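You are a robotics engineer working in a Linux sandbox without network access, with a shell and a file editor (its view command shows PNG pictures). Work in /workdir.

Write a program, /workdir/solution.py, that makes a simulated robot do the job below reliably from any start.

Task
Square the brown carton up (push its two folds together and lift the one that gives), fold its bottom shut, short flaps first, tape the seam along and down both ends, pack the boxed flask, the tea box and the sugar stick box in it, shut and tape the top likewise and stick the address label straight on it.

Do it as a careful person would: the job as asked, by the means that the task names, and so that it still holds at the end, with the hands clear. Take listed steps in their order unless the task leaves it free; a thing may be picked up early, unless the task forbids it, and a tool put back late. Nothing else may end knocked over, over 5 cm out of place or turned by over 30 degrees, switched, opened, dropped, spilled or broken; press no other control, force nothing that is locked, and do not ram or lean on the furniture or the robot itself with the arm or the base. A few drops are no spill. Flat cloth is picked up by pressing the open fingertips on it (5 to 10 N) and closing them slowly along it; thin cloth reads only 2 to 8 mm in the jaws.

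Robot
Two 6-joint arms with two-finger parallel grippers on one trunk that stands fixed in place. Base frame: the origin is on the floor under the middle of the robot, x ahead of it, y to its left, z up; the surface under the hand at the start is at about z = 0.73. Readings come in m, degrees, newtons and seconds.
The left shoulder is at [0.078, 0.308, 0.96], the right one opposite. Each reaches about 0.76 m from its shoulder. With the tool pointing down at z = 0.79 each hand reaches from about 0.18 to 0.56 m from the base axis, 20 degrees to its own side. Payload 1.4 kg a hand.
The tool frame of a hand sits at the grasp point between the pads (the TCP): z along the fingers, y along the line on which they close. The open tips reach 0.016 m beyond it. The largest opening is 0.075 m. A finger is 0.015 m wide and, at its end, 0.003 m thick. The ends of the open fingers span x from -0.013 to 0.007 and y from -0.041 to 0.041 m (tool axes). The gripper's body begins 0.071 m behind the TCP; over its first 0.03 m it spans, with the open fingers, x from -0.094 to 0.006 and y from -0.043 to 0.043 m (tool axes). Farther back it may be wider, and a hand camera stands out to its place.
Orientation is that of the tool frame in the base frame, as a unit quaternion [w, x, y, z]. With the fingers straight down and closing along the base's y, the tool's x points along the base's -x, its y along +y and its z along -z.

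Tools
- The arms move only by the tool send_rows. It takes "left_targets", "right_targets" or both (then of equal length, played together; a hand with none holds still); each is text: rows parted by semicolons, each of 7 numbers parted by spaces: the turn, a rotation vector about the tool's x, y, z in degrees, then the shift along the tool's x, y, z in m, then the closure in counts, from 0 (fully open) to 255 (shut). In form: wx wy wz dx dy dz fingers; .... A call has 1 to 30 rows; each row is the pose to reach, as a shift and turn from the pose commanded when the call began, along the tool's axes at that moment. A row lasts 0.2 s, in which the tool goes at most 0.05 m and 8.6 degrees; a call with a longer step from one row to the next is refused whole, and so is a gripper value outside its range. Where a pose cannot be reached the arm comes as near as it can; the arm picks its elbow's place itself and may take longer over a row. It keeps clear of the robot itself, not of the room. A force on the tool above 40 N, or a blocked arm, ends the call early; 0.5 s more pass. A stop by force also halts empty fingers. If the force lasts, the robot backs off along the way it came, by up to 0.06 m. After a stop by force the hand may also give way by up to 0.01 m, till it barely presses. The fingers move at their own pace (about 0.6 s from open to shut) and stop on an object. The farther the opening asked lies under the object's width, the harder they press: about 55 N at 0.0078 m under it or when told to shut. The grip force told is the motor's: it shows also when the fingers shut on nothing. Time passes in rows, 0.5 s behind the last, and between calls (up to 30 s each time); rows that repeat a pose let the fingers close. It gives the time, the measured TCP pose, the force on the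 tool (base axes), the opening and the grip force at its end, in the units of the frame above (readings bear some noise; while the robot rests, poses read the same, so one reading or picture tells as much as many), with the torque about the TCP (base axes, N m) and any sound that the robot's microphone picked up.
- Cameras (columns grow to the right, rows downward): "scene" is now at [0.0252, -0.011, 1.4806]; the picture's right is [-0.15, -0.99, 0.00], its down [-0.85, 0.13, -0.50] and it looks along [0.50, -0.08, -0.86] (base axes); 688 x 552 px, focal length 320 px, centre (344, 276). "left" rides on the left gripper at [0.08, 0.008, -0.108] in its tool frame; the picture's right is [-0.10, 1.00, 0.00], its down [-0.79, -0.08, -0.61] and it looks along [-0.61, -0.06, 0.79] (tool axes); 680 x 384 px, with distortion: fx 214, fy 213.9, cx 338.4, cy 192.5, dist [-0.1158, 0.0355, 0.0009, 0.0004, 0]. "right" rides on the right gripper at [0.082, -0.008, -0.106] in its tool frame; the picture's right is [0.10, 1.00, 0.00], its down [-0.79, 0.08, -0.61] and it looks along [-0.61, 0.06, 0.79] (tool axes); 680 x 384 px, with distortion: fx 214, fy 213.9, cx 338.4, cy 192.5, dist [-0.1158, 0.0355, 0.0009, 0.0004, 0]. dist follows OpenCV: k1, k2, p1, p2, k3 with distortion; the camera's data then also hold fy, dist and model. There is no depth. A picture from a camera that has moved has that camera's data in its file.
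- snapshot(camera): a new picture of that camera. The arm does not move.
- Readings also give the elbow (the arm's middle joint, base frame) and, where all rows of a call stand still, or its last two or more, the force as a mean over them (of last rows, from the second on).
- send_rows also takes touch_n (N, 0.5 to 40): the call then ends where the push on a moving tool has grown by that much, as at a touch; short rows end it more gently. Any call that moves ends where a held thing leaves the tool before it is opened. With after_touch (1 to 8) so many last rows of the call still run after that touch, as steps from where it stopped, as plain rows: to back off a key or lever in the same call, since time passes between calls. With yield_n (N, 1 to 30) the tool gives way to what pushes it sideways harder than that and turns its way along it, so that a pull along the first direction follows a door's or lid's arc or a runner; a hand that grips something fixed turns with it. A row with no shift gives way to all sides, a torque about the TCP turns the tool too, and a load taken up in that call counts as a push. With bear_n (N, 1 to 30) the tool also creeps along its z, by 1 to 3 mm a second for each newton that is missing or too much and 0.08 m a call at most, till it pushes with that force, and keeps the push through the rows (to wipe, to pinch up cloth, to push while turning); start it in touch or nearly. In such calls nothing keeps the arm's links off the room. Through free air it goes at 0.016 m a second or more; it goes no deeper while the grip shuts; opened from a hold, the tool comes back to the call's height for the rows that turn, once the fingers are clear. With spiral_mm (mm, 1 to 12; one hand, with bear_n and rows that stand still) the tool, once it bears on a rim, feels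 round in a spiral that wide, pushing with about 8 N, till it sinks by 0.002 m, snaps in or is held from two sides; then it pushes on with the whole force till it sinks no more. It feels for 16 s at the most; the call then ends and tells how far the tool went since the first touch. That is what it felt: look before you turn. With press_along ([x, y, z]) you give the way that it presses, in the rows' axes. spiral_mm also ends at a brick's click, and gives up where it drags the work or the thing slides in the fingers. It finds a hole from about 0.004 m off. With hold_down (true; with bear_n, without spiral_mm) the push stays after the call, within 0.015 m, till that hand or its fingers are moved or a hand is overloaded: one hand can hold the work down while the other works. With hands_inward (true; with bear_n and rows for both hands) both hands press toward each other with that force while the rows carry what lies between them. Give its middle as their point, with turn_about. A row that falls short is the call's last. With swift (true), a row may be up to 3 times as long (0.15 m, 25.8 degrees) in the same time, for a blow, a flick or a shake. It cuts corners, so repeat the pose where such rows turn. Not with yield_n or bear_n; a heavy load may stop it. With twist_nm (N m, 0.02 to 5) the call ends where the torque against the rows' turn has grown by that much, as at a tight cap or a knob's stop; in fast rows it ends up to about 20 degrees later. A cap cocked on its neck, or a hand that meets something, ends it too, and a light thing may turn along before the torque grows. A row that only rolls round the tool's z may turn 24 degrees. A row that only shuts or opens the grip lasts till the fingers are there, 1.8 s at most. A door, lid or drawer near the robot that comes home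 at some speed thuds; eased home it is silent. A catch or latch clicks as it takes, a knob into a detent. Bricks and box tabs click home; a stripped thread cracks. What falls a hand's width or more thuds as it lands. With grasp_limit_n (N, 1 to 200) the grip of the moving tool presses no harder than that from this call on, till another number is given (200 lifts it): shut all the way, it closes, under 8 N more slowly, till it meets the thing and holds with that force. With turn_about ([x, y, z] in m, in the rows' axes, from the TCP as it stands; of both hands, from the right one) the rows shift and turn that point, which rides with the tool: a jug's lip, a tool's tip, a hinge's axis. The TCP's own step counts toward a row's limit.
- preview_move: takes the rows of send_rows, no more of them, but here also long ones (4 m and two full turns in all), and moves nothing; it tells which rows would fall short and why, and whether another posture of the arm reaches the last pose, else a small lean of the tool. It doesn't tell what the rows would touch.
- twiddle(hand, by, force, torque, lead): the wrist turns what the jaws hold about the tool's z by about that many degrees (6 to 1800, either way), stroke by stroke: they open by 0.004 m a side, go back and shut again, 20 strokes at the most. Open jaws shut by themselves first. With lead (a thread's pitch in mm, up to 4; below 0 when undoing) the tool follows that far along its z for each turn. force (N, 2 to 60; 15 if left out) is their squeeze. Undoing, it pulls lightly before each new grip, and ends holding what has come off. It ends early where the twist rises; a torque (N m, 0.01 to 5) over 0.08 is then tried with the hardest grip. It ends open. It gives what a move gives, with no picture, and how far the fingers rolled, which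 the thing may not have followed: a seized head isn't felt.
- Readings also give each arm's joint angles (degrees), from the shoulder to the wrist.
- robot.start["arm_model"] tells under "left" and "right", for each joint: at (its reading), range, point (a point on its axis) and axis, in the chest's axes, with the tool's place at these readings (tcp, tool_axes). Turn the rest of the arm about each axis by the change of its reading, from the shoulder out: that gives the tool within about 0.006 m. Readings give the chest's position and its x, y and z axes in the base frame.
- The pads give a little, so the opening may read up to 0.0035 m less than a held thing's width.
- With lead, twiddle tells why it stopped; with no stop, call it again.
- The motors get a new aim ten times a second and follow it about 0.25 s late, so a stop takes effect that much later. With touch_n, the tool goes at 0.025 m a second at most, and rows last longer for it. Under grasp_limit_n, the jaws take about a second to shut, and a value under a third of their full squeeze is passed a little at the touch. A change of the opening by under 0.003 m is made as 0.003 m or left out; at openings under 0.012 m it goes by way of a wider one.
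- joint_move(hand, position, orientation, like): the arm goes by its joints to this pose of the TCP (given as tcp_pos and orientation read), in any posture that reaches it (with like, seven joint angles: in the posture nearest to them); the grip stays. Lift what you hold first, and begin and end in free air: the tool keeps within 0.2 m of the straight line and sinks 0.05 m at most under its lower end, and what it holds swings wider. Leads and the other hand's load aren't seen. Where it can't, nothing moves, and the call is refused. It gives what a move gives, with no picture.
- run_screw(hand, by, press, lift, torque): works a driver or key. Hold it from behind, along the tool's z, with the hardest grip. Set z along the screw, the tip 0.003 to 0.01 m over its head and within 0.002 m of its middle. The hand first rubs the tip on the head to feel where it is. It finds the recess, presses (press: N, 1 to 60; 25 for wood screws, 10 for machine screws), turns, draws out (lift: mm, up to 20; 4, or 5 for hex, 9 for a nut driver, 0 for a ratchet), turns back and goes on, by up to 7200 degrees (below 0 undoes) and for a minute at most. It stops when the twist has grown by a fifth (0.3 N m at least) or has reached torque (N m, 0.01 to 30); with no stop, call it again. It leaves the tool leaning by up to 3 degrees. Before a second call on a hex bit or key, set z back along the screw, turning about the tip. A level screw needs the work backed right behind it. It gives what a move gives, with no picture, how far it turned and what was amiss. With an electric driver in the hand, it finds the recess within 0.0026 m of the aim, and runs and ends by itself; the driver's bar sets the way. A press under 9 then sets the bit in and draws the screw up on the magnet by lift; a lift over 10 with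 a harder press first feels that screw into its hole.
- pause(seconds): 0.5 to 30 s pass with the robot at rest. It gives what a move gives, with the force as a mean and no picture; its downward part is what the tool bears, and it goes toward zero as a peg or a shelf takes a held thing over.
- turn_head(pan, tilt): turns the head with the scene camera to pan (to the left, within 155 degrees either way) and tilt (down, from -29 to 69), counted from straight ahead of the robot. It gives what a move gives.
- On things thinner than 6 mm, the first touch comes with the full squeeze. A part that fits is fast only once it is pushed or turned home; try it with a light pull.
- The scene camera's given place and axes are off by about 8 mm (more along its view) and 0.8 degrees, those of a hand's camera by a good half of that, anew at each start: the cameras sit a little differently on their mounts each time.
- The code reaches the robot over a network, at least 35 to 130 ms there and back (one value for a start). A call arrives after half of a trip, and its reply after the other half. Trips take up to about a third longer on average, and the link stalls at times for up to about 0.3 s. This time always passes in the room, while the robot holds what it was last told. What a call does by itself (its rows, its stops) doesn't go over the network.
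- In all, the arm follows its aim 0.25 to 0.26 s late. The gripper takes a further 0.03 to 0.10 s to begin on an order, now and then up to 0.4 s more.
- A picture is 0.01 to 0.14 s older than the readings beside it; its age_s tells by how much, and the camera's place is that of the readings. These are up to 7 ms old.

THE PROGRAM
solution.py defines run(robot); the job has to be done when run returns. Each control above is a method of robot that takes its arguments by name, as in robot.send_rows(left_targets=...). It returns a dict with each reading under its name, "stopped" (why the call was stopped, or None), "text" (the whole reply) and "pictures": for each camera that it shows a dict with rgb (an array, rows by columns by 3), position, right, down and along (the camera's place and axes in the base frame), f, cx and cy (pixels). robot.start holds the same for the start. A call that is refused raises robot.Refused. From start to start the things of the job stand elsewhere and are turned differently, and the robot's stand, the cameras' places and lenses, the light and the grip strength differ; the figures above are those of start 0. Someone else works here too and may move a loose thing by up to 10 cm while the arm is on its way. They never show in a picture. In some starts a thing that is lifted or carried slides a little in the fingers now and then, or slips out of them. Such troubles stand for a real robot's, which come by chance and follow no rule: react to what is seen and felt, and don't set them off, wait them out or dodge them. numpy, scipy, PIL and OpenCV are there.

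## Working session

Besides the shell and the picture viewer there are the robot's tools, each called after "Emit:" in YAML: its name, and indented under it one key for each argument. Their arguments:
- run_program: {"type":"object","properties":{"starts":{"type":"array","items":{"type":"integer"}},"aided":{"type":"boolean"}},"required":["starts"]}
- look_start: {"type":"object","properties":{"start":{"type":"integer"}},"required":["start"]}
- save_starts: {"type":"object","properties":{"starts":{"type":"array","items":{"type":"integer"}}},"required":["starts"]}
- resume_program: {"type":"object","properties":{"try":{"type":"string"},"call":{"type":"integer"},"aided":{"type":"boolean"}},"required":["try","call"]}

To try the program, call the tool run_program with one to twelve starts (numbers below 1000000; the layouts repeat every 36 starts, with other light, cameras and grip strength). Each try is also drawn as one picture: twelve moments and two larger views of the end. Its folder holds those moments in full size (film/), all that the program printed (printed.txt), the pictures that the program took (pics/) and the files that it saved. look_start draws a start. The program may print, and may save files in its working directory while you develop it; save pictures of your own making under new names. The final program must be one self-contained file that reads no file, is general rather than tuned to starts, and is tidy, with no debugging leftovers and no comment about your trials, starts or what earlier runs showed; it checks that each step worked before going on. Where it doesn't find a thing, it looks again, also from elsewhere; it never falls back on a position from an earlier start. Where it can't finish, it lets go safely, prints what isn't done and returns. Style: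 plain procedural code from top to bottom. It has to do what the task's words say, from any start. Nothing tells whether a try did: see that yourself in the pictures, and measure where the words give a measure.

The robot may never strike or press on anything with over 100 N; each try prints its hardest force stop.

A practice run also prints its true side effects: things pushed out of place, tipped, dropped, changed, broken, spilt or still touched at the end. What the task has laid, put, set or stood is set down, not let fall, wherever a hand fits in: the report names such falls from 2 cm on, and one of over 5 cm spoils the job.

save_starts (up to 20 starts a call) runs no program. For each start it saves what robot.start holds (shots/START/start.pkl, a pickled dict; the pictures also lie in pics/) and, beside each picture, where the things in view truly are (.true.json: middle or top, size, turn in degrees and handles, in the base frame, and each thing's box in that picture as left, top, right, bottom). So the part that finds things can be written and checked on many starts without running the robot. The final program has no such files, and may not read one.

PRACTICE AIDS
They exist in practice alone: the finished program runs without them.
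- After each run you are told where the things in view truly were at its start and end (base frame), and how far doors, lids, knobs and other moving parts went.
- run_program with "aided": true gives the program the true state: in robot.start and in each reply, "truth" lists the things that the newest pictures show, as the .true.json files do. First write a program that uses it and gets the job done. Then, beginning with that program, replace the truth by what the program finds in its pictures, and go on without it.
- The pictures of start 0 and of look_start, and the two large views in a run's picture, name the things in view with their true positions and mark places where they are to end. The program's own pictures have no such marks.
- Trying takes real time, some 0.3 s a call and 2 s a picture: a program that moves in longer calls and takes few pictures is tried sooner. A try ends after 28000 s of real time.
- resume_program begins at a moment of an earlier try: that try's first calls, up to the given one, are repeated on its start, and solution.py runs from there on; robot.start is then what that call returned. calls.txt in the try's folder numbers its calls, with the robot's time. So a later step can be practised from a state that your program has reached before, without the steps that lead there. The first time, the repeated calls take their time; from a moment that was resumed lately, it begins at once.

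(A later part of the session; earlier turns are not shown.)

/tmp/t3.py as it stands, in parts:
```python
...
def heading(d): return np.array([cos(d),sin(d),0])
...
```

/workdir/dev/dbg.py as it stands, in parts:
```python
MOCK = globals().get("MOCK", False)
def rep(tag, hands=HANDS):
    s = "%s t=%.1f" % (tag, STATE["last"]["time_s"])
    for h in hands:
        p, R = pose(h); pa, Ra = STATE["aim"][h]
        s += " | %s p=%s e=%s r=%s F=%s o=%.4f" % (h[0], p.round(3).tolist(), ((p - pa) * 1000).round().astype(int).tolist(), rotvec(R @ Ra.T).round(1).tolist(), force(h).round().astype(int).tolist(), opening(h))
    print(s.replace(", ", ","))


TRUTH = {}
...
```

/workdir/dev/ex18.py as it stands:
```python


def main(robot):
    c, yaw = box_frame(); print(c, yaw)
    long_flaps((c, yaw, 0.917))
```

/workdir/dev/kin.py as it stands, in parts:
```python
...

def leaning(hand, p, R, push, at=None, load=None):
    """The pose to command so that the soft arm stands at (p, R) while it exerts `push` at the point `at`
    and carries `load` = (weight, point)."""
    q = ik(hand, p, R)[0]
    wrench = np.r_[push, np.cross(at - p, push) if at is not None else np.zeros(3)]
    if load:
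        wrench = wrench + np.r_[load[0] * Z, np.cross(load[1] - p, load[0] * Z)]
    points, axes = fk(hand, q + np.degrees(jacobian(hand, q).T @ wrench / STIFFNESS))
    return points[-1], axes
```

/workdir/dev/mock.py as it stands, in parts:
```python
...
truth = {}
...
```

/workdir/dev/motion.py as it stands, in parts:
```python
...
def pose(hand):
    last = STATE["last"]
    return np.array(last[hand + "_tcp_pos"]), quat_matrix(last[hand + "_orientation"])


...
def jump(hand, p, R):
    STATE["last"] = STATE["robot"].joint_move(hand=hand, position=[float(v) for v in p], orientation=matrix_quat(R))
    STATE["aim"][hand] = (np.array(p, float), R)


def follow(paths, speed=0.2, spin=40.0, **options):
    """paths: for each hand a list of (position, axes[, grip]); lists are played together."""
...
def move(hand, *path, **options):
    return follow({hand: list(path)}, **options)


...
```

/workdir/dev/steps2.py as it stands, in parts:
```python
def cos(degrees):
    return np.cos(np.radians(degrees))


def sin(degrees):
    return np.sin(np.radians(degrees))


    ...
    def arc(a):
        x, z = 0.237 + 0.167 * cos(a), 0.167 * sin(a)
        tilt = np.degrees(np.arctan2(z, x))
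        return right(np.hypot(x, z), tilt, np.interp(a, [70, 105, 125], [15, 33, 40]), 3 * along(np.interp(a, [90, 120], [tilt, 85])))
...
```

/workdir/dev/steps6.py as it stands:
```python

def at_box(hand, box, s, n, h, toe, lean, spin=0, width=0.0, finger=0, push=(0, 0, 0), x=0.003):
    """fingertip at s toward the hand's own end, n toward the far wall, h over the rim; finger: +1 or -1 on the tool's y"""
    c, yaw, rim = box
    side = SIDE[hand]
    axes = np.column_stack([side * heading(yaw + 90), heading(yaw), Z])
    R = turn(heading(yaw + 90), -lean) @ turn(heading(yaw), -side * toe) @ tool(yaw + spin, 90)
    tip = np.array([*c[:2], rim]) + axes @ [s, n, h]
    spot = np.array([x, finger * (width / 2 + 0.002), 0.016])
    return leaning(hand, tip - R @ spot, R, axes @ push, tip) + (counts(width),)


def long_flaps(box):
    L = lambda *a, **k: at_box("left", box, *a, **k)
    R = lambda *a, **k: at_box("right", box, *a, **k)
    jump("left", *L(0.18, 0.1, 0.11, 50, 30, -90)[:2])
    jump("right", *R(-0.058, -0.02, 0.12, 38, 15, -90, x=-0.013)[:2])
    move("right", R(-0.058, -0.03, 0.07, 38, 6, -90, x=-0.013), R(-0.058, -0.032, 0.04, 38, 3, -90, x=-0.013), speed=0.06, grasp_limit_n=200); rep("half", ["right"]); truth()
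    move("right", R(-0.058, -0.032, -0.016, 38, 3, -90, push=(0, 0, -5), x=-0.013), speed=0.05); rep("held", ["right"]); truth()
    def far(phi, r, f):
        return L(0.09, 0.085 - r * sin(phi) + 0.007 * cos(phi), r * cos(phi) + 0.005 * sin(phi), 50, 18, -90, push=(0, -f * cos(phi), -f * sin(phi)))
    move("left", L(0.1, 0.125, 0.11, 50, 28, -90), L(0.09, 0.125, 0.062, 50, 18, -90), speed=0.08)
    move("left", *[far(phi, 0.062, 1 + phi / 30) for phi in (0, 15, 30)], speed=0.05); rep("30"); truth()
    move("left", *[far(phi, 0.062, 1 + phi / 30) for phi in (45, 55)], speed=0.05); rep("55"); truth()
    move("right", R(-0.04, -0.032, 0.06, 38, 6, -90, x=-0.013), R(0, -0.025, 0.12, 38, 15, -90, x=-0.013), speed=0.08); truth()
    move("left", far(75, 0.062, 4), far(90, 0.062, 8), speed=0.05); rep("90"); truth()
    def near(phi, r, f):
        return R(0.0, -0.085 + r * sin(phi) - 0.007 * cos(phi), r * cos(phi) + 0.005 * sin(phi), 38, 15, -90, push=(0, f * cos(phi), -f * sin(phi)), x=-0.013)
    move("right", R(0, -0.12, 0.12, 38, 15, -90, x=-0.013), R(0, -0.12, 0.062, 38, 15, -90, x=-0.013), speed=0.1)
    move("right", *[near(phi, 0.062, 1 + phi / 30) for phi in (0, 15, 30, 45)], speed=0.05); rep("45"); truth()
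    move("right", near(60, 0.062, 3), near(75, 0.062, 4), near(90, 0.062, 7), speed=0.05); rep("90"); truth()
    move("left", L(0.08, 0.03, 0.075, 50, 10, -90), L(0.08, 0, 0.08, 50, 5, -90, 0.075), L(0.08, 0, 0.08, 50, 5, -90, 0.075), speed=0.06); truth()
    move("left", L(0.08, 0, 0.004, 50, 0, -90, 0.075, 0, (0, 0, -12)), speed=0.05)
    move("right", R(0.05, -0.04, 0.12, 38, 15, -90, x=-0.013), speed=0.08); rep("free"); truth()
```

Emit:
resume_program:
  try: "039_start22"
  call: 102
  aided: true

```text
start 22: the program ran to its end; ended at 174 s after 27 calls; force stops 1, the hardest at 40 N; side effects: wp carton back bottom is still touched; picture: runs/043_start22/film.png
truly, at the start (base frame, m): brown carton middle [0.445, -0.163, 0.732], turned -85.0 degrees; boxed flask middle [0.38, 0.192, 0.757], turned -95.0 degrees; brown carton inside top [0.401, -0.167, 0.818], turned -85.0 degrees; tea box middle [0.498, 0.166, 0.751], turned -114.0 degrees; sugar stick box middle [0.627, 0.003, 0.747], turned 144.0 degrees; address label middle [0.614, 0.207, 0.805], turned -104.0 degrees; brown carton left bottom flap middle [0.353, -0.136, 0.739], turned to 0.0 degrees (shut 90.0, open 0.0); brown carton front bottom flap middle [0.352, -0.171, 0.732], turned to 0.0 degrees (shut 90.0, open 0.0); brown carton left wall middle [0.442, -0.128, 0.739], turned to 2.0 degrees (shut 90.0, open 0.0); brown carton back bottom flap middle [0.366, -0.34, 0.742], turned to 0.0 degrees (shut 90.0, open 0.0); brown carton left top flap middle [0.532, -0.12, 0.739], turned to 0.0 degrees (shut 90.0, open 0.0); brown carton back wall middle [0.459, -0.332, 0.742], turned to 178.0 degrees (shut 90.0, open 0.0); brown carton front top flap middle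 [0.539, -0.155, 0.732], turned to 0.0 degrees (shut 90.0, open 0.0); brown carton back top flap middle [0.553, -0.324, 0.742], turned to 0.0 degrees (shut 90.0, open 0.0)
truly, at the end (base frame, m): brown carton middle [0.334, -0.202, 0.866], turned -45.0 degrees; boxed flask middle [0.392, 0.387, 0.757], turned 174.0 degrees; brown carton inside top [0.395, -0.141, 0.911], turned -45.0 degrees; tea box middle [0.491, 0.168, 0.751], turned -120.0 degrees; sugar stick box middle [0.491, 0.302, 0.747], turned 177.0 degrees; address label middle [0.608, 0.232, 0.805], turned -118.0 degrees; brown carton back wall middle [0.458, -0.08, 0.866], turned to 90.7 degrees (shut 90.0, open 0.0); brown carton front bottom flap middle [0.334, -0.203, 0.96], turned to -0.7 degrees (shut 90.0, open 0.0); brown carton back bottom flap middle [0.455, -0.083, 0.96], turned to 6.2 degrees (shut 90.0, open 0.0); brown carton right bottom flap middle [0.454, -0.197, 0.925], turned to 74.2 degrees (shut 90.0, open 0.0); brown carton left bottom flap middle [0.338, -0.084, 0.93], turned to 67.6 degrees (shut 90.0, open 0.0); brown carton back top flap middle [0.458, -0.08, 0.773], turned to -0.9 degrees (shut 90.0, open 0.0); brown carton left wall middle [0.31, -0.055, 0.866], turned to 89.3 degrees (shut 90.0, open 0.0); brown carton right wall middle [0.483, -0.227, 0.866], turned to 89.3 degrees (shut 90.0, open 0.0); brown carton left top flap middle [0.31, -0.055, 0.777], turned to 0.0 degrees (shut 90.0, open 0.0); brown carton front top flap middle [0.333, -0.204, 0.773], turned to -3.1 degrees (shut 90.0, open 0.0)
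truly, parts that move: brown carton left bottom flap turns from 90 (shut) to 0 (open) degrees: 0 at the start, 0 to 108.6 on the way, 67.6 at the end; brown carton front bottom flap turns from 90 (shut) to 0 (open) degrees: 0 at the start, -1.4 to 3.4 on the way, -0.7 at the end; brown carton left wall turns from 90 (shut) to 0 (open) degrees: 2 at the start, 2 to 89.3 on the way, 89.3 at the end; brown carton back bottom flap turns from 90 (shut) to 0 (open) degrees: 0 at the start, -1.4 to 19.3 on the way, 6.2 at the end; brown carton left top flap turns from 90 (shut) to 0 (open) degrees: 0 at the start, 0 to 0 on the way, 0 at the end; brown carton back wall turns from 90 (shut) to 0 (open) degrees: 178 at the start, 90.7 to 178 on the way, 90.7 at the end; brown carton front top flap turns from 90 (shut) to 0 (open) degrees: 0 at the start, -15.8 to 3.2 on the way, -3.1 at the end; brown carton back top flap turns from 90 (shut) to 0 (open) degrees: 0 at the start, -0.9 to 4.7 on the way, -0.9 at the end
[ 0.4355 -0.1135  0.866 ] 1.0
half t=143.2 | r p=[0.402,-0.055,0.979] e=[1,0,2] r=[-0.2,-0.6,0.1] F=[0,0,1] o=0.0000
   T: kb=-1 kt=1 fb=-1 ft=1 lb=67 lw=87 rb=74 ([0.348, -0.112, 0.866], -89.0, 90)
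held t=145.7 | r p=[0.399,-0.058,0.916] e=[6,7,18] r=[2.7,-2.1,0.4] F=[-1,-1,4] o=0.0000
   T: kb=-1 kt=1 fb=-1 ft=1 lb=106 lw=87 rb=101 ([0.348, -0.112, 0.866], -89.0, 90)
30 t=151.1 | l p=[0.501,-0.006,0.989] e=[25,7,15] r=[-0.8,-5.8,2.3] F=[6,0,3] o=0.0000 | r p=[0.394,-0.06,0.913] e=[0,6,15] r=[2.2,-0.3,0.4] F=[-1,-1,5] o=0.0000
   T: kb=11 kt=1 fb=-1 ft=2 lb=108 lw=87 rb=101 ([0.338, -0.116, 0.866], -85.0, 90)
55 t=152.8 | l p=[0.487,-0.007,0.985] e=[36,2,37] r=[-2.7,-9.5,2.3] F=[5,3,6] o=0.0000 | r p=[0.392,-0.06,0.913] e=[-1,5,15] r=[2.1,-0.0,0.4] F=[-1,-1,5] o=0.0000
   T: kb=19 fb=-1 ft=3 lb=108 lw=87 rb=101 ([0.336, -0.117, 0.866], -85.0, 90)
   T: kb=7 fb=-1 ft=1 lb=67 lw=88 rb=85 ([0.311, -0.155, 0.866], -73.0, 90)
90 t=158.4 | l p=[0.441,-0.0,0.913] e=[17,-12,31] r=[-4.4,-4.5,0.2] F=[0,2,6] o=0.0000 | r p=[0.405,-0.112,1.053] e=[0,1,-4] r=[-0.3,0.5,-0.1] F=[-1,1,-1] o=0.0000
   T: kb=10 fb=-1 ft=1 lb=67 lw=88 rb=84 ([0.285, -0.169, 0.865], -65.0, 88)
45 t=163.3 | l p=[0.457,0.011,0.915] e=[33,0,33] r=[-4.0,-6.4,3.1] F=[4,4,6] o=0.0000 | r p=[0.385,-0.12,1.018] e=[-5,-2,39] r=[1.5,-2.1,-0.5] F=[-11,-4,18] o=0.0000
   T: kb=9 kt=4 fb=3 ft=-15 lb=67 lw=88 rb=82 ([0.332, -0.179, 0.864], -51.0, 89)
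STOP stopped in row 7 (right hand): the force on the tool passed its limit at 40 N (the readings are from after the stop); the commanded pose is now the measured one
90 t=165.3 | l p=[0.469,0.018,0.919] e=[45,6,38] r=[-4.1,-8.1,5.1] F=[-1,0,0] o=0.0000 | r p=[0.404,-0.12,1.029] e=[0,0,0] r=[0.0,0.0,0.0] F=[0,-1,5] o=0.0000
   T: kb=5 kt=1 ft=-5 lb=67 lw=89 rb=74 ([0.346, -0.182, 0.866], -46.0, 90)
   T: kb=5 kt=1 fb=1 ft=-5 lb=67 lw=89 rb=74 ([0.346, -0.182, 0.866], -46.0, 90)
free t=174.3 | l p=[0.452,0.015,0.908] e=[46,5,37] r=[-4.6,-8.0,4.9] F=[0,1,0] o=0.0750 | r p=[0.389,-0.162,1.04] e=[-2,2,-17] r=[-1.2,1.7,0.3] F=[-3,1,-2] o=0.0000
   T: kb=6 ft=-3 lb=67 lw=89 rb=74 ([0.334, -0.202, 0.866], -45.0, 90)
```

```bash
cd /workdir/dev
python - <<'E'
s=open('steps6.py').read()
a=s.index("    def far(phi"); 
s=s[:a]+'''    def arc(phi, r, f, radial, out):
        return r * sin(phi) - out * cos(phi), r * cos(phi) + out * sin(phi), f * cos(phi) - radial * sin(phi), -f * sin(phi) - radial * cos(phi)
    def far(phi, f=7):
        a, h, inward, up = arc(phi, 0.066, f, np.interp(phi, [0, 15, 45, 75], [0, 3, 3, 0]), max(0.005, 0.005 + 0.019 * np.tan(np.radians(40 - phi))))
        return L(0.09, 0.085 - a, h, 50, 18, -90, push=(0, -inward, up))
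    move("left", L(0.1, 0.13, 0.11, 50, 28, -90), L(0.09, 0.13, 0.066, 50, 18, -90), speed=0.08)
    move("left", far(0, 0), far(15), far(30), speed=0.05); rep("30"); truth()
    move("left", far(45), far(55), speed=0.05); rep("55"); truth()
    move("right", R(-0.04, -0.032, 0.06, 38, 6, -90, x=-0.013), R(0, -0.025, 0.12, 38, 15, -90, x=-0.013), speed=0.08); truth()
    move("left", far(75), far(90, 11), speed=0.05); rep("90"); truth()
    if TRUTH["back bottom flap"]["now"] < 75 and not MOCK:
        return
    def near(phi, f=7):
        a, h, inward, up = arc(phi, 0.066, f, np.interp(phi, [0, 15, 45, 75], [0, 3, 3, 0]), 0.006)
        return R(0, -0.085 + a, h, 38, 15, -90, push=(0, inward, up), x=-0.013)
    move("right", R(0, -0.12, 0.12, 38, 15, -90, x=-0.013), R(0, -0.12, 0.066, 38, 15, -90, x=-0.013), speed=0.1)
    move("right", near(0, 0), near(15), near(30), speed=0.05); rep("30"); truth()
    move("right", near(45), near(60), speed=0.05); rep("60"); truth()
    move("right", near(75), near(90, 9), speed=0.05); rep("90"); truth()
    move("left", L(0.08, 0.03, 0.075, 50, 10, -90), L(0.08, 0, 0.08, 50, 5, -90, 0.075), L(0.08, 0, 0.08, 50, 5, -90, 0.075), speed=0.06); truth()
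    move("left", L(0.08, 0, 0.004, 50, 0, -90, 0.075, 0, (0, 0, -14)), speed=0.05)
    move("right", R(0.05, -0.04, 0.12, 38, 15, -90, x=-0.013), speed=0.08); rep("free"); truth()
'''
open('steps6.py','w').write(s)
E
./build.sh gun.py steps2.py steps3.py steps6.py ex18.py; python mock.py ../runs/039_start22
```

```text
dry run ok
```

Emit:
resume_program:
  try: "039_start22"
  call: 102
  aided: true

```text
start 22: the program ran to its end; ended at 159 s after 17 calls; force stops 0; side effects: wp carton back bottom is still touched; picture: runs/044_start22/film.png
truly, at the start (base frame, m): brown carton middle [0.445, -0.163, 0.732], turned -85.0 degrees; boxed flask middle [0.38, 0.192, 0.757], turned -95.0 degrees; brown carton inside top [0.401, -0.167, 0.818], turned -85.0 degrees; tea box middle [0.498, 0.166, 0.751], turned -114.0 degrees; sugar stick box middle [0.627, 0.003, 0.747], turned 144.0 degrees; address label middle [0.614, 0.207, 0.805], turned -104.0 degrees; brown carton left bottom flap middle [0.353, -0.136, 0.739], turned to 0.0 degrees (shut 90.0, open 0.0); brown carton front bottom flap middle [0.352, -0.171, 0.732], turned to 0.0 degrees (shut 90.0, open 0.0); brown carton left wall middle [0.442, -0.128, 0.739], turned to 2.0 degrees (shut 90.0, open 0.0); brown carton back bottom flap middle [0.366, -0.34, 0.742], turned to 0.0 degrees (shut 90.0, open 0.0); brown carton left top flap middle [0.532, -0.12, 0.739], turned to 0.0 degrees (shut 90.0, open 0.0); brown carton back wall middle [0.459, -0.332, 0.742], turned to 178.0 degrees (shut 90.0, open 0.0); brown carton front top flap middle [0.539, -0.155, 0.732], turned to 0.0 degrees (shut 90.0, open 0.0); brown carton back top flap middle [0.553, -0.324, 0.742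], turned to 0.0 degrees (shut 90.0, open 0.0)
truly, at the end (base frame, m): brown carton middle [0.289, -0.172, 0.866], turned -58.0 degrees; boxed flask middle [0.392, 0.387, 0.757], turned 174.0 degrees; brown carton inside top [0.362, -0.125, 0.911], turned -58.0 degrees; tea box middle [0.491, 0.168, 0.751], turned -120.0 degrees; sugar stick box middle [0.491, 0.302, 0.747], turned 177.0 degrees; address label middle [0.608, 0.232, 0.805], turned -118.0 degrees; brown carton back wall middle [0.438, -0.083, 0.866], turned to 91.7 degrees (shut 90.0, open 0.0); brown carton back bottom flap middle [0.428, -0.089, 0.959], turned to 16.1 degrees (shut 90.0, open 0.0); brown carton left bottom flap middle [0.319, -0.06, 0.924], turned to 75.7 degrees (shut 90.0, open 0.0); brown carton left wall middle [0.298, -0.024, 0.866], turned to 88.3 degrees (shut 90.0, open 0.0); brown carton back top flap middle [0.439, -0.082, 0.773], turned to -1.3 degrees (shut 90.0, open 0.0); brown carton right bottom flap middle [0.406, -0.193, 0.916], turned to 86.5 degrees (shut 90.0, open 0.0); brown carton front bottom flap middle [0.288, -0.172, 0.96], turned to -1.3 degrees (shut 90.0, open 0.0); brown carton left top flap middle [0.298, -0.024, 0.777], turned to 0.0 degrees (shut 90.0, open 0.0); brown carton right wall middle [0.429, -0.23, 0.866], turned to 88.3 degrees (shut 90.0, open 0.0); brown carton front top flap middle [0.29, -0.171, 0.773], turned to 1.5 degrees (shut 90.0, open 0.0)
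truly, parts that move: brown carton left bottom flap turns from 90 (shut) to 0 (open) degrees: 0 at the start, 0 to 108.3 on the way, 75.7 at the end; brown carton front bottom flap turns from 90 (shut) to 0 (open) degrees: 0 at the start, -1.4 to 0 on the way, -1.3 at the end; brown carton left wall turns from 90 (shut) to 0 (open) degrees: 2 at the start, 2 to 88.4 on the way, 88.3 at the end; brown carton back bottom flap turns from 90 (shut) to 0 (open) degrees: 0 at the start, -1.4 to 36.2 on the way, 16.1 at the end; brown carton left top flap turns from 90 (shut) to 0 (open) degrees: 0 at the start, 0 to 0 on the way, 0 at the end; brown carton back wall turns from 90 (shut) to 0 (open) degrees: 178 at the start, 91.6 to 178 on the way, 91.7 at the end; brown carton front top flap turns from 90 (shut) to 0 (open) degrees: 0 at the start, 0 to 7.6 on the way, 1.5 at the end; brown carton back top flap turns from 90 (shut) to 0 (open) degrees: 0 at the start, -1.3 to 1.3 on the way, -1.3 at the end
[ 0.4355 -0.1135  0.866 ] 1.0
half t=143.2 | r p=[0.402,-0.055,0.979] e=[1,0,2] r=[-0.2,-0.6,0.1] F=[0,0,1] o=0.0000
   T: kb=-1 kt=1 fb=-1 ft=1 lb=67 lw=87 rb=74 ([0.348, -0.112, 0.866], -89.0, 90)
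held t=145.7 | r p=[0.4,-0.059,0.916] e=[7,6,18] r=[2.8,-2.4,0.1] F=[2,0,4] o=0.0000
   T: kb=-1 kt=1 fb=-1 ft=1 lb=107 lw=87 rb=101 ([0.348, -0.112, 0.866], -89.0, 90)
30 t=152.3 | l p=[0.474,-0.007,0.97] e=[32,-5,30] r=[-3.6,-8.8,0.8] F=[0,2,4] o=0.0000 | r p=[0.394,-0.06,0.914] e=[0,5,15] r=[2.2,-0.7,0.5] F=[-1,-1,4] o=0.0000
   T: kb=29 kt=-1 fb=-1 ft=7 lb=108 lw=87 rb=101 ([0.334, -0.115, 0.866], -87.0, 90)
55 t=153.6 | l p=[0.468,-0.006,0.965] e=[42,-11,46] r=[-5.2,-11.6,0.9] F=[6,0,8] o=0.0000 | r p=[0.394,-0.06,0.914] e=[0,5,15] r=[2.2,-0.7,0.5] F=[-1,-1,5] o=0.0000
   T: kb=36 kt=-1 fb=-1 ft=7 lb=108 lw=87 rb=101 ([0.333, -0.115, 0.866], -87.0, 90)
   T: kb=16 kt=-1 fb=-1 ft=1 lb=76 lw=88 rb=86 ([0.303, -0.155, 0.866], -68.0, 90)
90 t=158.8 | l p=[0.421,0.0,0.904] e=[13,-22,40] r=[-7.4,-3.3,-1.4] F=[3,1,11] o=0.0000 | r p=[0.405,-0.112,1.053] e=[-1,1,-4] r=[-0.1,0.5,0.0] F=[-1,0,-1] o=0.0000
   T: kb=16 kt=-1 fb=-1 ft=1 lb=75 lw=88 rb=86 ([0.289, -0.172, 0.866], -58.0, 90)
```

```bash
cd /workdir/dev
python - <<'E'
s=open('kin.py').read()
s=s.replace("def leaning(hand, p, R, push, at=None, load=None):","def leaning(hand, p, R, push, at=None, load=None, twist=0.0):")
s=s.replace("np.cross(at - p, push) if at is not None else np.zeros(3)]","twist + (np.cross(at - p, push) if at is not None else np.zeros(3))]")
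open('kin.py','w').write(s)
s=open('steps6.py').read()
s=s.replace("x=0.003):","x=0.003, twist=0.0):").replace("axes @ push, tip)","axes @ push, tip, twist=-twist * heading(yaw + 90))")
a=s.index("def long_flaps"); 
s=s[:a]+'''def long_flaps(box):
    L = lambda *a, **k: at_box("left", box, *a, **k)
    R = lambda *a, **k: at_box("right", box, *a, **k)
    jump("left", *L(0.11, 0.09, 0.11, 50, 28, -90)[:2])
    jump("right", *R(-0.058, -0.02, 0.12, 38, 15, -90, x=-0.013)[:2])
    move("right", R(-0.058, -0.03, 0.07, 38, 6, -90, x=-0.013), R(-0.058, -0.036, 0.04, 38, 3, -90, x=-0.013), speed=0.06, grasp_limit_n=200)
    move("right", R(-0.058, -0.036, -0.016, 38, 3, -90, push=(0, 0, -5), x=-0.013), speed=0.05); rep("held", ["right"]); truth()
    def rolled(phi, down=3):
        return L(0.085, 0.085 - 0.055 * sin(phi) + 0.002 * cos(phi), 0.055 * cos(phi) + 0.002 * sin(phi), 50, phi, -90, push=(0, 0, -down), twist=0.45)
    move("left", L(0.1, 0.085, 0.1, 50, 25, -90, 0.06), L(0.085, 0.085, 0.055, 50, 15, -90, 0.06), speed=0.06)
    move("left", L(0.085, 0.08, 0.055, 50, 15, -90), grasp_limit_n=45); rep("pinched", ["left"]); truth()
    move("left", rolled(20), rolled(35), speed=0.05, spin=20); rep("35", ["left"]); truth()
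    move("left", rolled(45), rolled(55), speed=0.05, spin=20); rep("55"); truth()
    move("right", R(-0.04, -0.036, 0.06, 38, 6, -90, x=-0.013), R(0.03, -0.025, 0.12, 38, 15, -90, x=-0.013), speed=0.08); truth()
    def far(phi, lean, f=7.5):
        return L(0.085, 0.085 - 0.06 * sin(phi) + 0.004 * cos(phi), 0.06 * cos(phi) + 0.004 * sin(phi), 50, lean, -90, 0.045, 1, (0, -f * cos(phi), -f * sin(phi)))
    move("left", far(58, 50), far(60, 25), speed=0.05, spin=30); rep("opened", ["left"]); truth()
    move("left", far(75, 15), far(90, 8, 12), speed=0.05); rep("90", ["left"]); truth()
    if TRUTH["back bottom flap"]["now"] < 75 and not MOCK:
        return
    def near(phi, f=6.5, out=0.004):
        return R(-0.01, -0.085 + 0.064 * sin(phi) - out * cos(phi), 0.064 * cos(phi) + out * sin(phi), 12, np.interp(phi, [20, 90], [52, 22]), push=(0, f * cos(phi), -f * sin(phi)), x=-0.003)
    move("right", R(0.1, -0.12, 0.14, 20, 35, -45), R(0.03, -0.13, 0.11, 12, 52), near(0, 0, 0.035), speed=0.15)
    move("right", near(0, 0), near(15), near(30), speed=0.05); rep("30"); truth()
    move("right", near(45), near(60), speed=0.05); rep("60"); truth()
    move("right", near(75), near(90, 9), speed=0.05); rep("90"); truth()
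    move("left", L(0.085, 0.02, 0.07, 50, 10, -90, 0.045), L(0.085, 0, 0.075, 50, 5, -90, 0.075), L(0.085, 0, 0.075, 50, 5, -90, 0.075), speed=0.06); truth()
    move("left", L(0.085, 0, 0.004, 50, 0, -90, 0.075, 0, (0, 0, -17)), speed=0.05)
    move("right", R(0.05, -0.06, 0.12, 12, 30), speed=0.08); rep("free"); truth()
'''
open('steps6.py','w').write(s)
E
./build.sh gun.py steps2.py steps3.py steps6.py ex18.py; python mock.py ../runs/039_start22
```

```text
dry run ok
```

Emit:
resume_program:
  try: "039_start22"
  call: 102
  aided: true

```text
start 22: the program ran to its end; ended at 162 s after 20 calls; force stops 0; side effects: wp carton left bottom is still touched; picture: runs/045_start22/film.png
truly, at the start (base frame, m): brown carton middle [0.445, -0.163, 0.732], turned -85.0 degrees; boxed flask middle [0.38, 0.192, 0.757], turned -95.0 degrees; brown carton inside top [0.401, -0.167, 0.818], turned -85.0 degrees; tea box middle [0.498, 0.166, 0.751], turned -114.0 degrees; sugar stick box middle [0.627, 0.003, 0.747], turned 144.0 degrees; address label middle [0.614, 0.207, 0.805], turned -104.0 degrees; brown carton left bottom flap middle [0.353, -0.136, 0.739], turned to 0.0 degrees (shut 90.0, open 0.0); brown carton front bottom flap middle [0.352, -0.171, 0.732], turned to 0.0 degrees (shut 90.0, open 0.0); brown carton left wall middle [0.442, -0.128, 0.739], turned to 2.0 degrees (shut 90.0, open 0.0); brown carton back bottom flap middle [0.366, -0.34, 0.742], turned to 0.0 degrees (shut 90.0, open 0.0); brown carton left top flap middle [0.532, -0.12, 0.739], turned to 0.0 degrees (shut 90.0, open 0.0); brown carton back wall middle [0.459, -0.332, 0.742], turned to 178.0 degrees (shut 90.0, open 0.0); brown carton front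 top flap middle [0.539, -0.155, 0.732], turned to 0.0 degrees (shut 90.0, open 0.0); brown carton back top flap middle [0.553, -0.324, 0.742], turned to 0.0 degrees (shut 90.0, open 0.0)
truly, at the end (base frame, m): brown carton middle [0.31, -0.118, 0.866], turned -87.0 degrees; boxed flask middle [0.392, 0.387, 0.757], turned 174.0 degrees; brown carton inside top [0.397, -0.114, 0.911], turned -87.0 degrees; tea box middle [0.491, 0.168, 0.751], turned -120.0 degrees; sugar stick box middle [0.491, 0.302, 0.747], turned 177.0 degrees; address label middle [0.608, 0.232, 0.805], turned -118.0 degrees; brown carton left bottom flap middle [0.392, -0.038, 0.912], turned to 91.8 degrees (shut 90.0, open 0.0); brown carton back bottom flap middle [0.463, -0.116, 0.955], turned to 29.2 degrees (shut 90.0, open 0.0); brown carton left wall middle [0.391, 0.005, 0.866], turned to 88.0 degrees (shut 90.0, open 0.0); brown carton back wall middle [0.484, -0.115, 0.866], turned to 92.0 degrees (shut 90.0, open 0.0); brown carton front bottom flap middle [0.309, -0.118, 0.96], turned to -1.2 degrees (shut 90.0, open 0.0); brown carton right bottom flap middle [0.403, -0.195, 0.915], turned to 88.3 degrees (shut 90.0, open 0.0); brown carton left top flap middle [0.391, 0.005, 0.777], turned to 0.0 degrees (shut 90.0, open 0.0); brown carton back top flap middle [0.484, -0.115, 0.773], turned to 0.0 degrees (shut 90.0, open 0.0); brown carton right wall middle [0.403, -0.239, 0.866], turned to 88.0 degrees (shut 90.0, open 0.0); brown carton front top flap middle [0.311, -0.118, 0.773], turned to 1.3 degrees (shut 90.0, open 0.0)
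truly, parts that move: brown carton left bottom flap turns from 90 (shut) to 0 (open) degrees: 0 at the start, 0 to 108.9 on the way, 91.8 at the end; brown carton front bottom flap turns from 90 (shut) to 0 (open) degrees: 0 at the start, -5.3 to 0 on the way, -1.2 at the end; brown carton left wall turns from 90 (shut) to 0 (open) degrees: 2 at the start, 2 to 89.6 on the way, 88 at the end; brown carton back bottom flap turns from 90 (shut) to 0 (open) degrees: 0 at the start, -1.4 to 55.5 on the way, 29.2 at the end; brown carton left top flap turns from 90 (shut) to 0 (open) degrees: 0 at the start, 0 to 0 on the way, 0 at the end; brown carton back wall turns from 90 (shut) to 0 (open) degrees: 178 at the start, 90.4 to 178 on the way, 92 at the end; brown carton front top flap turns from 90 (shut) to 0 (open) degrees: 0 at the start, -0.6 to 3.6 on the way, 1.3 at the end; brown carton back top flap turns from 90 (shut) to 0 (open) degrees: 0 at the start, -2.2 to 1.3 on the way, 0 at the end
[ 0.4355 -0.1135  0.866 ] 1.0
held t=145.6 | r p=[0.395,-0.058,0.916] e=[6,8,18] r=[2.9,-2.6,0.5] F=[0,-1,4] o=0.0000
   T: kb=-1 kt=1 fb=-1 ft=1 lb=107 lw=87 rb=101 ([0.348, -0.112, 0.866], -89.0, 90)
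pinched t=148.3 | l p=[0.508,-0.019,0.986] e=[-3,-2,1] r=[-0.4,1.4,0.2] F=[3,-2,2] o=0.0028
   T: kb=16 kt=1 fb=-2 lb=107 lw=89 rb=102 ([0.354, -0.111, 0.866], -92.0, 89)
35 t=150.5 | l p=[0.484,-0.019,0.971] e=[3,-8,13] r=[-3.4,-0.2,-0.2] F=[2,0,3] o=0.0028
   T: kb=37 kt=1 fb=-1 lb=108 lw=89 rb=102 ([0.352, -0.111, 0.866], -92.0, 89)
55 t=152.4 | l p=[0.465,-0.019,0.955] e=[5,-7,17] r=[-4.3,-0.1,0.2] F=[2,0,4] o=0.0028 | r p=[0.394,-0.06,0.914] e=[5,6,16] r=[2.6,-2.0,0.2] F=[0,0,3] o=0.0000
   T: kb=55 kt=1 fb=-5 lb=108 lw=88 rb=103 ([0.35, -0.111, 0.866], -91.0, 88)
   T: kb=55 kt=1 fb=-5 lb=86 lw=88 rb=88 ([0.35, -0.111, 0.866], -91.0, 88)
opened t=159.4 | l p=[0.427,-0.018,0.941] e=[37,-19,48] r=[-6.1,-11.8,-0.4] F=[0,0,4] o=0.0454
   T: kb=43 kt=-2 fb=-1 ft=3 lb=84 lw=87 rb=88 ([0.31, -0.118, 0.866], -87.0, 90)
STOP stopped in row 6 (left hand): the arm was blocked (hand on something outside); the commanded pose is now the measured one
90 t=161.9 | l p=[0.452,-0.02,0.936] e=[0,0,0] r=[0.0,0.0,0.0] F=[0,0,1] o=0.0451
   T: kb=29 fb=-1 ft=1 lb=91 lw=88 rb=88 ([0.31, -0.118, 0.866], -87.0, 90)
```

```bash
cd /workdir/dev
python - <<'E'
s=open('steps6.py').read()
s=s.replace('''    def rolled(phi, down=3):''','''    def rolled(phi, down=3, twist=0.45, back=0):''').replace("push=(0, 0, -down), twist=0.45)","push=(0, -back, -down), twist=twist)")
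a=s.index("    def far(phi, lean"); 
s=s[:a]+'''    def near(phi, f=6.5, out=0.004):
        return R(-0.02, -0.085 + 0.064 * sin(phi) - out * cos(phi), 0.064 * cos(phi) + out * sin(phi), 12, np.interp(phi, [20, 90], [52, 22]), push=(0, f * cos(phi), -f * sin(phi)), x=-0.003)
    move("left", rolled(33, 3, 0.15), speed=0.05, spin=20)
    move("right", R(0.1, -0.12, 0.14, 20, 35, -45), R(0.03, -0.13, 0.11, 12, 52), near(0, 0, 0.035), speed=0.15)
    follow({"right": [near(0, 0), near(15), near(30)], "left": [rolled(33, 3, 0.15), rolled(33, 4, 0.15, 1.5)]}, speed=0.05); rep("30"); truth()
    move("right", near(45), near(60), speed=0.05); rep("60"); truth()
    follow({"right": [near(75), near(90, 12)], "left": [rolled(33, 3, 0.15)]}, speed=0.05); rep("90"); truth()
    def far(phi, f=7.5):
        r = np.interp(phi, [60, 90], [0.064, 0.052])
        return L(0.085, 0.085 - r * sin(phi) + 0.004 * cos(phi), r * cos(phi) + 0.004 * sin(phi), 50, np.interp(phi, [30, 60, 90], [20, 12, 0]), -90, 0.075, 1, (0, -f * cos(phi), -f * sin(phi)))
    move("left", far(28, 0), speed=0.05, spin=30); rep("opened", ["left"]); truth()
    move("left", far(45, 6), far(60), speed=0.05); rep("60", ["left"]); truth()
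    move("left", far(75, 8), L(0.085, 0, 0.004, 50, 0, -90, 0.075, 0, (0, 0, -18)), speed=0.05); rep("90", ["left"]); truth()
    move("right", R(0.05, -0.06, 0.12, 12, 30), speed=0.08); rep("free"); truth()
'''
open('steps6.py','w').write(s)
E
./build.sh gun.py steps2.py steps3.py steps6.py ex18.py; python mock.py ../runs/039_start22
```

```text
dry run ok
```

Emit:
resume_program:
  try: "039_start22"
  call: 102
  aided: true

```text
start 22: the program ran to its end; ended at 178 s after 32 calls; force stops 0; side effects: wp carton back bottom is still touched; picture: runs/046_start22/film.png
truly, at the start (base frame, m): brown carton middle [0.445, -0.163, 0.732], turned -85.0 degrees; boxed flask middle [0.38, 0.192, 0.757], turned -95.0 degrees; brown carton inside top [0.401, -0.167, 0.818], turned -85.0 degrees; tea box middle [0.498, 0.166, 0.751], turned -114.0 degrees; sugar stick box middle [0.627, 0.003, 0.747], turned 144.0 degrees; address label middle [0.614, 0.207, 0.805], turned -104.0 degrees; brown carton left bottom flap middle [0.353, -0.136, 0.739], turned to 0.0 degrees (shut 90.0, open 0.0); brown carton front bottom flap middle [0.352, -0.171, 0.732], turned to 0.0 degrees (shut 90.0, open 0.0); brown carton left wall middle [0.442, -0.128, 0.739], turned to 2.0 degrees (shut 90.0, open 0.0); brown carton back bottom flap middle [0.366, -0.34, 0.742], turned to 0.0 degrees (shut 90.0, open 0.0); brown carton left top flap middle [0.532, -0.12, 0.739], turned to 0.0 degrees (shut 90.0, open 0.0); brown carton back wall middle [0.459, -0.332, 0.742], turned to 178.0 degrees (shut 90.0, open 0.0); brown carton front top flap middle [0.539, -0.155, 0.732], turned to 0.0 degrees (shut 90.0, open 0.0); brown carton back top flap middle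 [0.553, -0.324, 0.742], turned to 0.0 degrees (shut 90.0, open 0.0)
truly, at the end (base frame, m): brown carton middle [0.384, -0.12, 0.866], turned -72.0 degrees; boxed flask middle [0.392, 0.387, 0.757], turned 174.0 degrees; brown carton inside top [0.467, -0.093, 0.911], turned -72.0 degrees; tea box middle [0.491, 0.168, 0.751], turned -120.0 degrees; sugar stick box middle [0.491, 0.302, 0.747], turned 177.0 degrees; address label middle [0.608, 0.232, 0.805], turned -118.0 degrees; brown carton left bottom flap middle [0.443, -0.019, 0.917], turned to 84.5 degrees (shut 90.0, open 0.0); brown carton back bottom flap middle [0.53, -0.074, 0.955], turned to 28.9 degrees (shut 90.0, open 0.0); brown carton left wall middle [0.43, 0.022, 0.866], turned to 89.7 degrees (shut 90.0, open 0.0); brown carton back wall middle [0.55, -0.067, 0.866], turned to 90.3 degrees (shut 90.0, open 0.0); brown carton front bottom flap middle [0.396, -0.117, 0.959], turned to 15.8 degrees (shut 90.0, open 0.0); brown carton right bottom flap middle [0.492, -0.169, 0.917], turned to 85.4 degrees (shut 90.0, open 0.0); brown carton left top flap middle [0.43, 0.022, 0.777], turned to 0.0 degrees (shut 90.0, open 0.0); brown carton back top flap middle [0.55, -0.067, 0.773], turned to 0.5 degrees (shut 90.0, open 0.0); brown carton right wall middle [0.505, -0.21, 0.866], turned to 89.7 degrees (shut 90.0, open 0.0); brown carton front top flap middle [0.385, -0.12, 0.773], turned to 0.8 degrees (shut 90.0, open 0.0)
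truly, parts that move: brown carton left bottom flap turns from 90 (shut) to 0 (open) degrees: 0 at the start, 0 to 108.8 on the way, 84.5 at the end; brown carton front bottom flap turns from 90 (shut) to 0 (open) degrees: 0 at the start, -6.3 to 32.5 on the way, 15.8 at the end; brown carton left wall turns from 90 (shut) to 0 (open) degrees: 2 at the start, 2 to 90 on the way, 89.7 at the end; brown carton back bottom flap turns from 90 (shut) to 0 (open) degrees: 0 at the start, -1.4 to 55.6 on the way, 28.9 at the end; brown carton left top flap turns from 90 (shut) to 0 (open) degrees: 0 at the start, 0 to 0 on the way, 0 at the end; brown carton back wall turns from 90 (shut) to 0 (open) degrees: 178 at the start, 90 to 178 on the way, 90.3 at the end; brown carton front top flap turns from 90 (shut) to 0 (open) degrees: 0 at the start, -4.4 to 3 on the way, 0.8 at the end; brown carton back top flap turns from 90 (shut) to 0 (open) degrees: 0 at the start, -0.8 to 3.2 on the way, 0.5 at the end
[ 0.4355 -0.1135  0.866 ] 1.0
held t=145.6 | r p=[0.395,-0.058,0.916] e=[6,8,18] r=[2.9,-2.6,0.5] F=[0,-1,4] o=0.0000
   T: kb=-1 kt=1 fb=-1 ft=1 lb=107 lw=87 rb=101 ([0.348, -0.112, 0.866], -89.0, 90)
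pinched t=148.3 | l p=[0.509,-0.018,0.987] e=[-2,-1,2] r=[-0.6,1.1,0.2] F=[6,-3,3] o=0.0028
   T: kb=17 kt=1 fb=-3 lb=107 lw=90 rb=102 ([0.354, -0.111, 0.866], -93.0, 89)
35 t=150.4 | l p=[0.484,-0.02,0.972] e=[4,-9,14] r=[-3.6,-0.2,-0.3] F=[2,-1,2] o=0.0028
   T: kb=37 kt=1 fb=-1 ft=1 lb=108 lw=89 rb=102 ([0.352, -0.111, 0.866], -92.0, 89)
55 t=152.3 | l p=[0.465,-0.02,0.956] e=[5,-8,17] r=[-4.3,0.1,0.2] F=[2,0,4] o=0.0028 | r p=[0.395,-0.059,0.915] e=[5,6,16] r=[2.6,-2.1,0.1] F=[0,0,3] o=0.0000
   T: kb=55 kt=1 fb=-6 lb=108 lw=88 rb=102 ([0.35, -0.111, 0.866], -91.0, 88)
   T: kb=55 kt=1 fb=-6 lb=86 lw=88 rb=88 ([0.35, -0.111, 0.866], -91.0, 88)
30 t=164.4 | l p=[0.492,-0.011,0.97] e=[29,-2,31] r=[-3.1,-7.2,2.9] F=[4,0,1] o=0.0028 | r p=[0.358,-0.104,0.968] e=[-19,1,-15] r=[-1.0,4.2,2.3] F=[-6,-1,0] o=0.0000
   T: kb=38 kt=1 fb=10 lb=84 lw=88 rb=87 ([0.368, -0.108, 0.868], -88.0, 90)
60 t=165.9 | l p=[0.496,-0.007,0.97] e=[33,2,31] r=[-2.5,-7.8,4.1] F=[4,0,0] o=0.0031 | r p=[0.366,-0.107,0.949] e=[-25,1,1] r=[0.3,4.3,2.3] F=[-9,-2,4] o=0.0000
   T: kb=39 kt=1 fb=15 ft=-1 lb=85 lw=88 rb=87 ([0.375, -0.106, 0.868], -87.0, 90)
90 t=168.0 | l p=[0.503,-0.0,0.969] e=[27,9,17] r=[-1.5,-4.7,4.7] F=[3,3,0] o=0.0031 | r p=[0.374,-0.104,0.934] e=[0,14,39] r=[4.2,-3.7,1.8] F=[-7,0,15] o=0.0000
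   T: kb=39 fb=31 ft=-3 lb=85 lw=89 rb=86 ([0.384, -0.104, 0.867], -86.0, 90)
opened t=169.5 | l p=[0.48,-0.005,0.976] e=[30,13,3] r=[1.4,-5.6,3.8] F=[3,2,-3] o=0.0742
   T: kb=28 fb=31 ft=-4 lb=85 lw=89 rb=85 ([0.387, -0.11, 0.866], -80.0, 90)
60 t=172.5 | l p=[0.453,-0.005,0.964] e=[79,-6,56] r=[-5.6,-18.8,5.2] F=[10,2,8] o=0.0734
   T: kb=29 fb=32 ft=3 lb=85 lw=89 rb=85 ([0.376, -0.116, 0.866], -75.0, 90)
STOP stopped in row 8 (left hand): the arm was blocked (hand on something outside); the commanded pose is now the measured one
90 t=175.3 | l p=[0.48,-0.006,0.948] e=[0,0,0] r=[0.0,0.0,0.0] F=[1,0,0] o=0.0748
   T: kb=28 kt=3 fb=28 lb=85 lw=89 rb=85 ([0.384, -0.114, 0.866], -74.0, 90)
free t=178.2 | l p=[0.476,-0.004,0.946] e=[-3,2,-3] r=[0.5,0.9,0.1] F=[1,0,0] o=0.0745 | r p=[0.363,-0.169,1.081] e=[-9,-1,29] r=[3.5,-1.5,1.3] F=[-1,1,-1] o=0.0000
   T: kb=28 fb=15 lb=84 lw=89 rb=85 ([0.384, -0.12, 0.866], -72.0, 90)
```

```bash
cd /workdir/dev
python - <<'E'
s=open('steps6.py').read()
a=s.index("    def near(phi"); b=s.index("    def far(phi")
s=s[:a]+'''    def near(phi, f=9, out=0.004, moved=0.0):
        return R(-0.02, -0.085 + moved + 0.068 * sin(phi) - out * cos(phi), 0.068 * cos(phi) + out * sin(phi), 12, np.interp(phi, [20, 90], [52, 22]), push=(0, f * cos(phi), -f * sin(phi)), x=-0.003)
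    move("left", rolled(33, 3, 0.15), speed=0.05, spin=20)
    held = pose("left")[0]
    move("right", R(0.1, -0.12, 0.14, 20, 35, -45), R(0.03, -0.13, 0.11, 12, 52), near(0, 0, 0.035), near(0, 0), speed=0.15)
    for phi, back in ((12, 5.5), (26, 4.5), (42, 2.5), (58, 1), (74, 0), (90, 0)):
        moved = (pose("left")[0] - held) @ heading(box[1])
        follow({"right": [near(phi, 9 if phi < 90 else 13, moved=moved)], "left": [rolled(33, 3, 0.15, back)]}, speed=0.05); rep("%d %.3f" % (phi, moved)); truth()
    if TRUTH["front bottom flap"]["now"] < 75 and not MOCK:
        return
'''+s[b:].replace("f=7.5","f=8.5").replace("far(75, 8)","far(75, 9)")
open('steps6.py','w').write(s)
E
./build.sh gun.py steps2.py steps3.py steps6.py ex18.py; python mock.py ../runs/039_start22
```

```text
dry run ok
```

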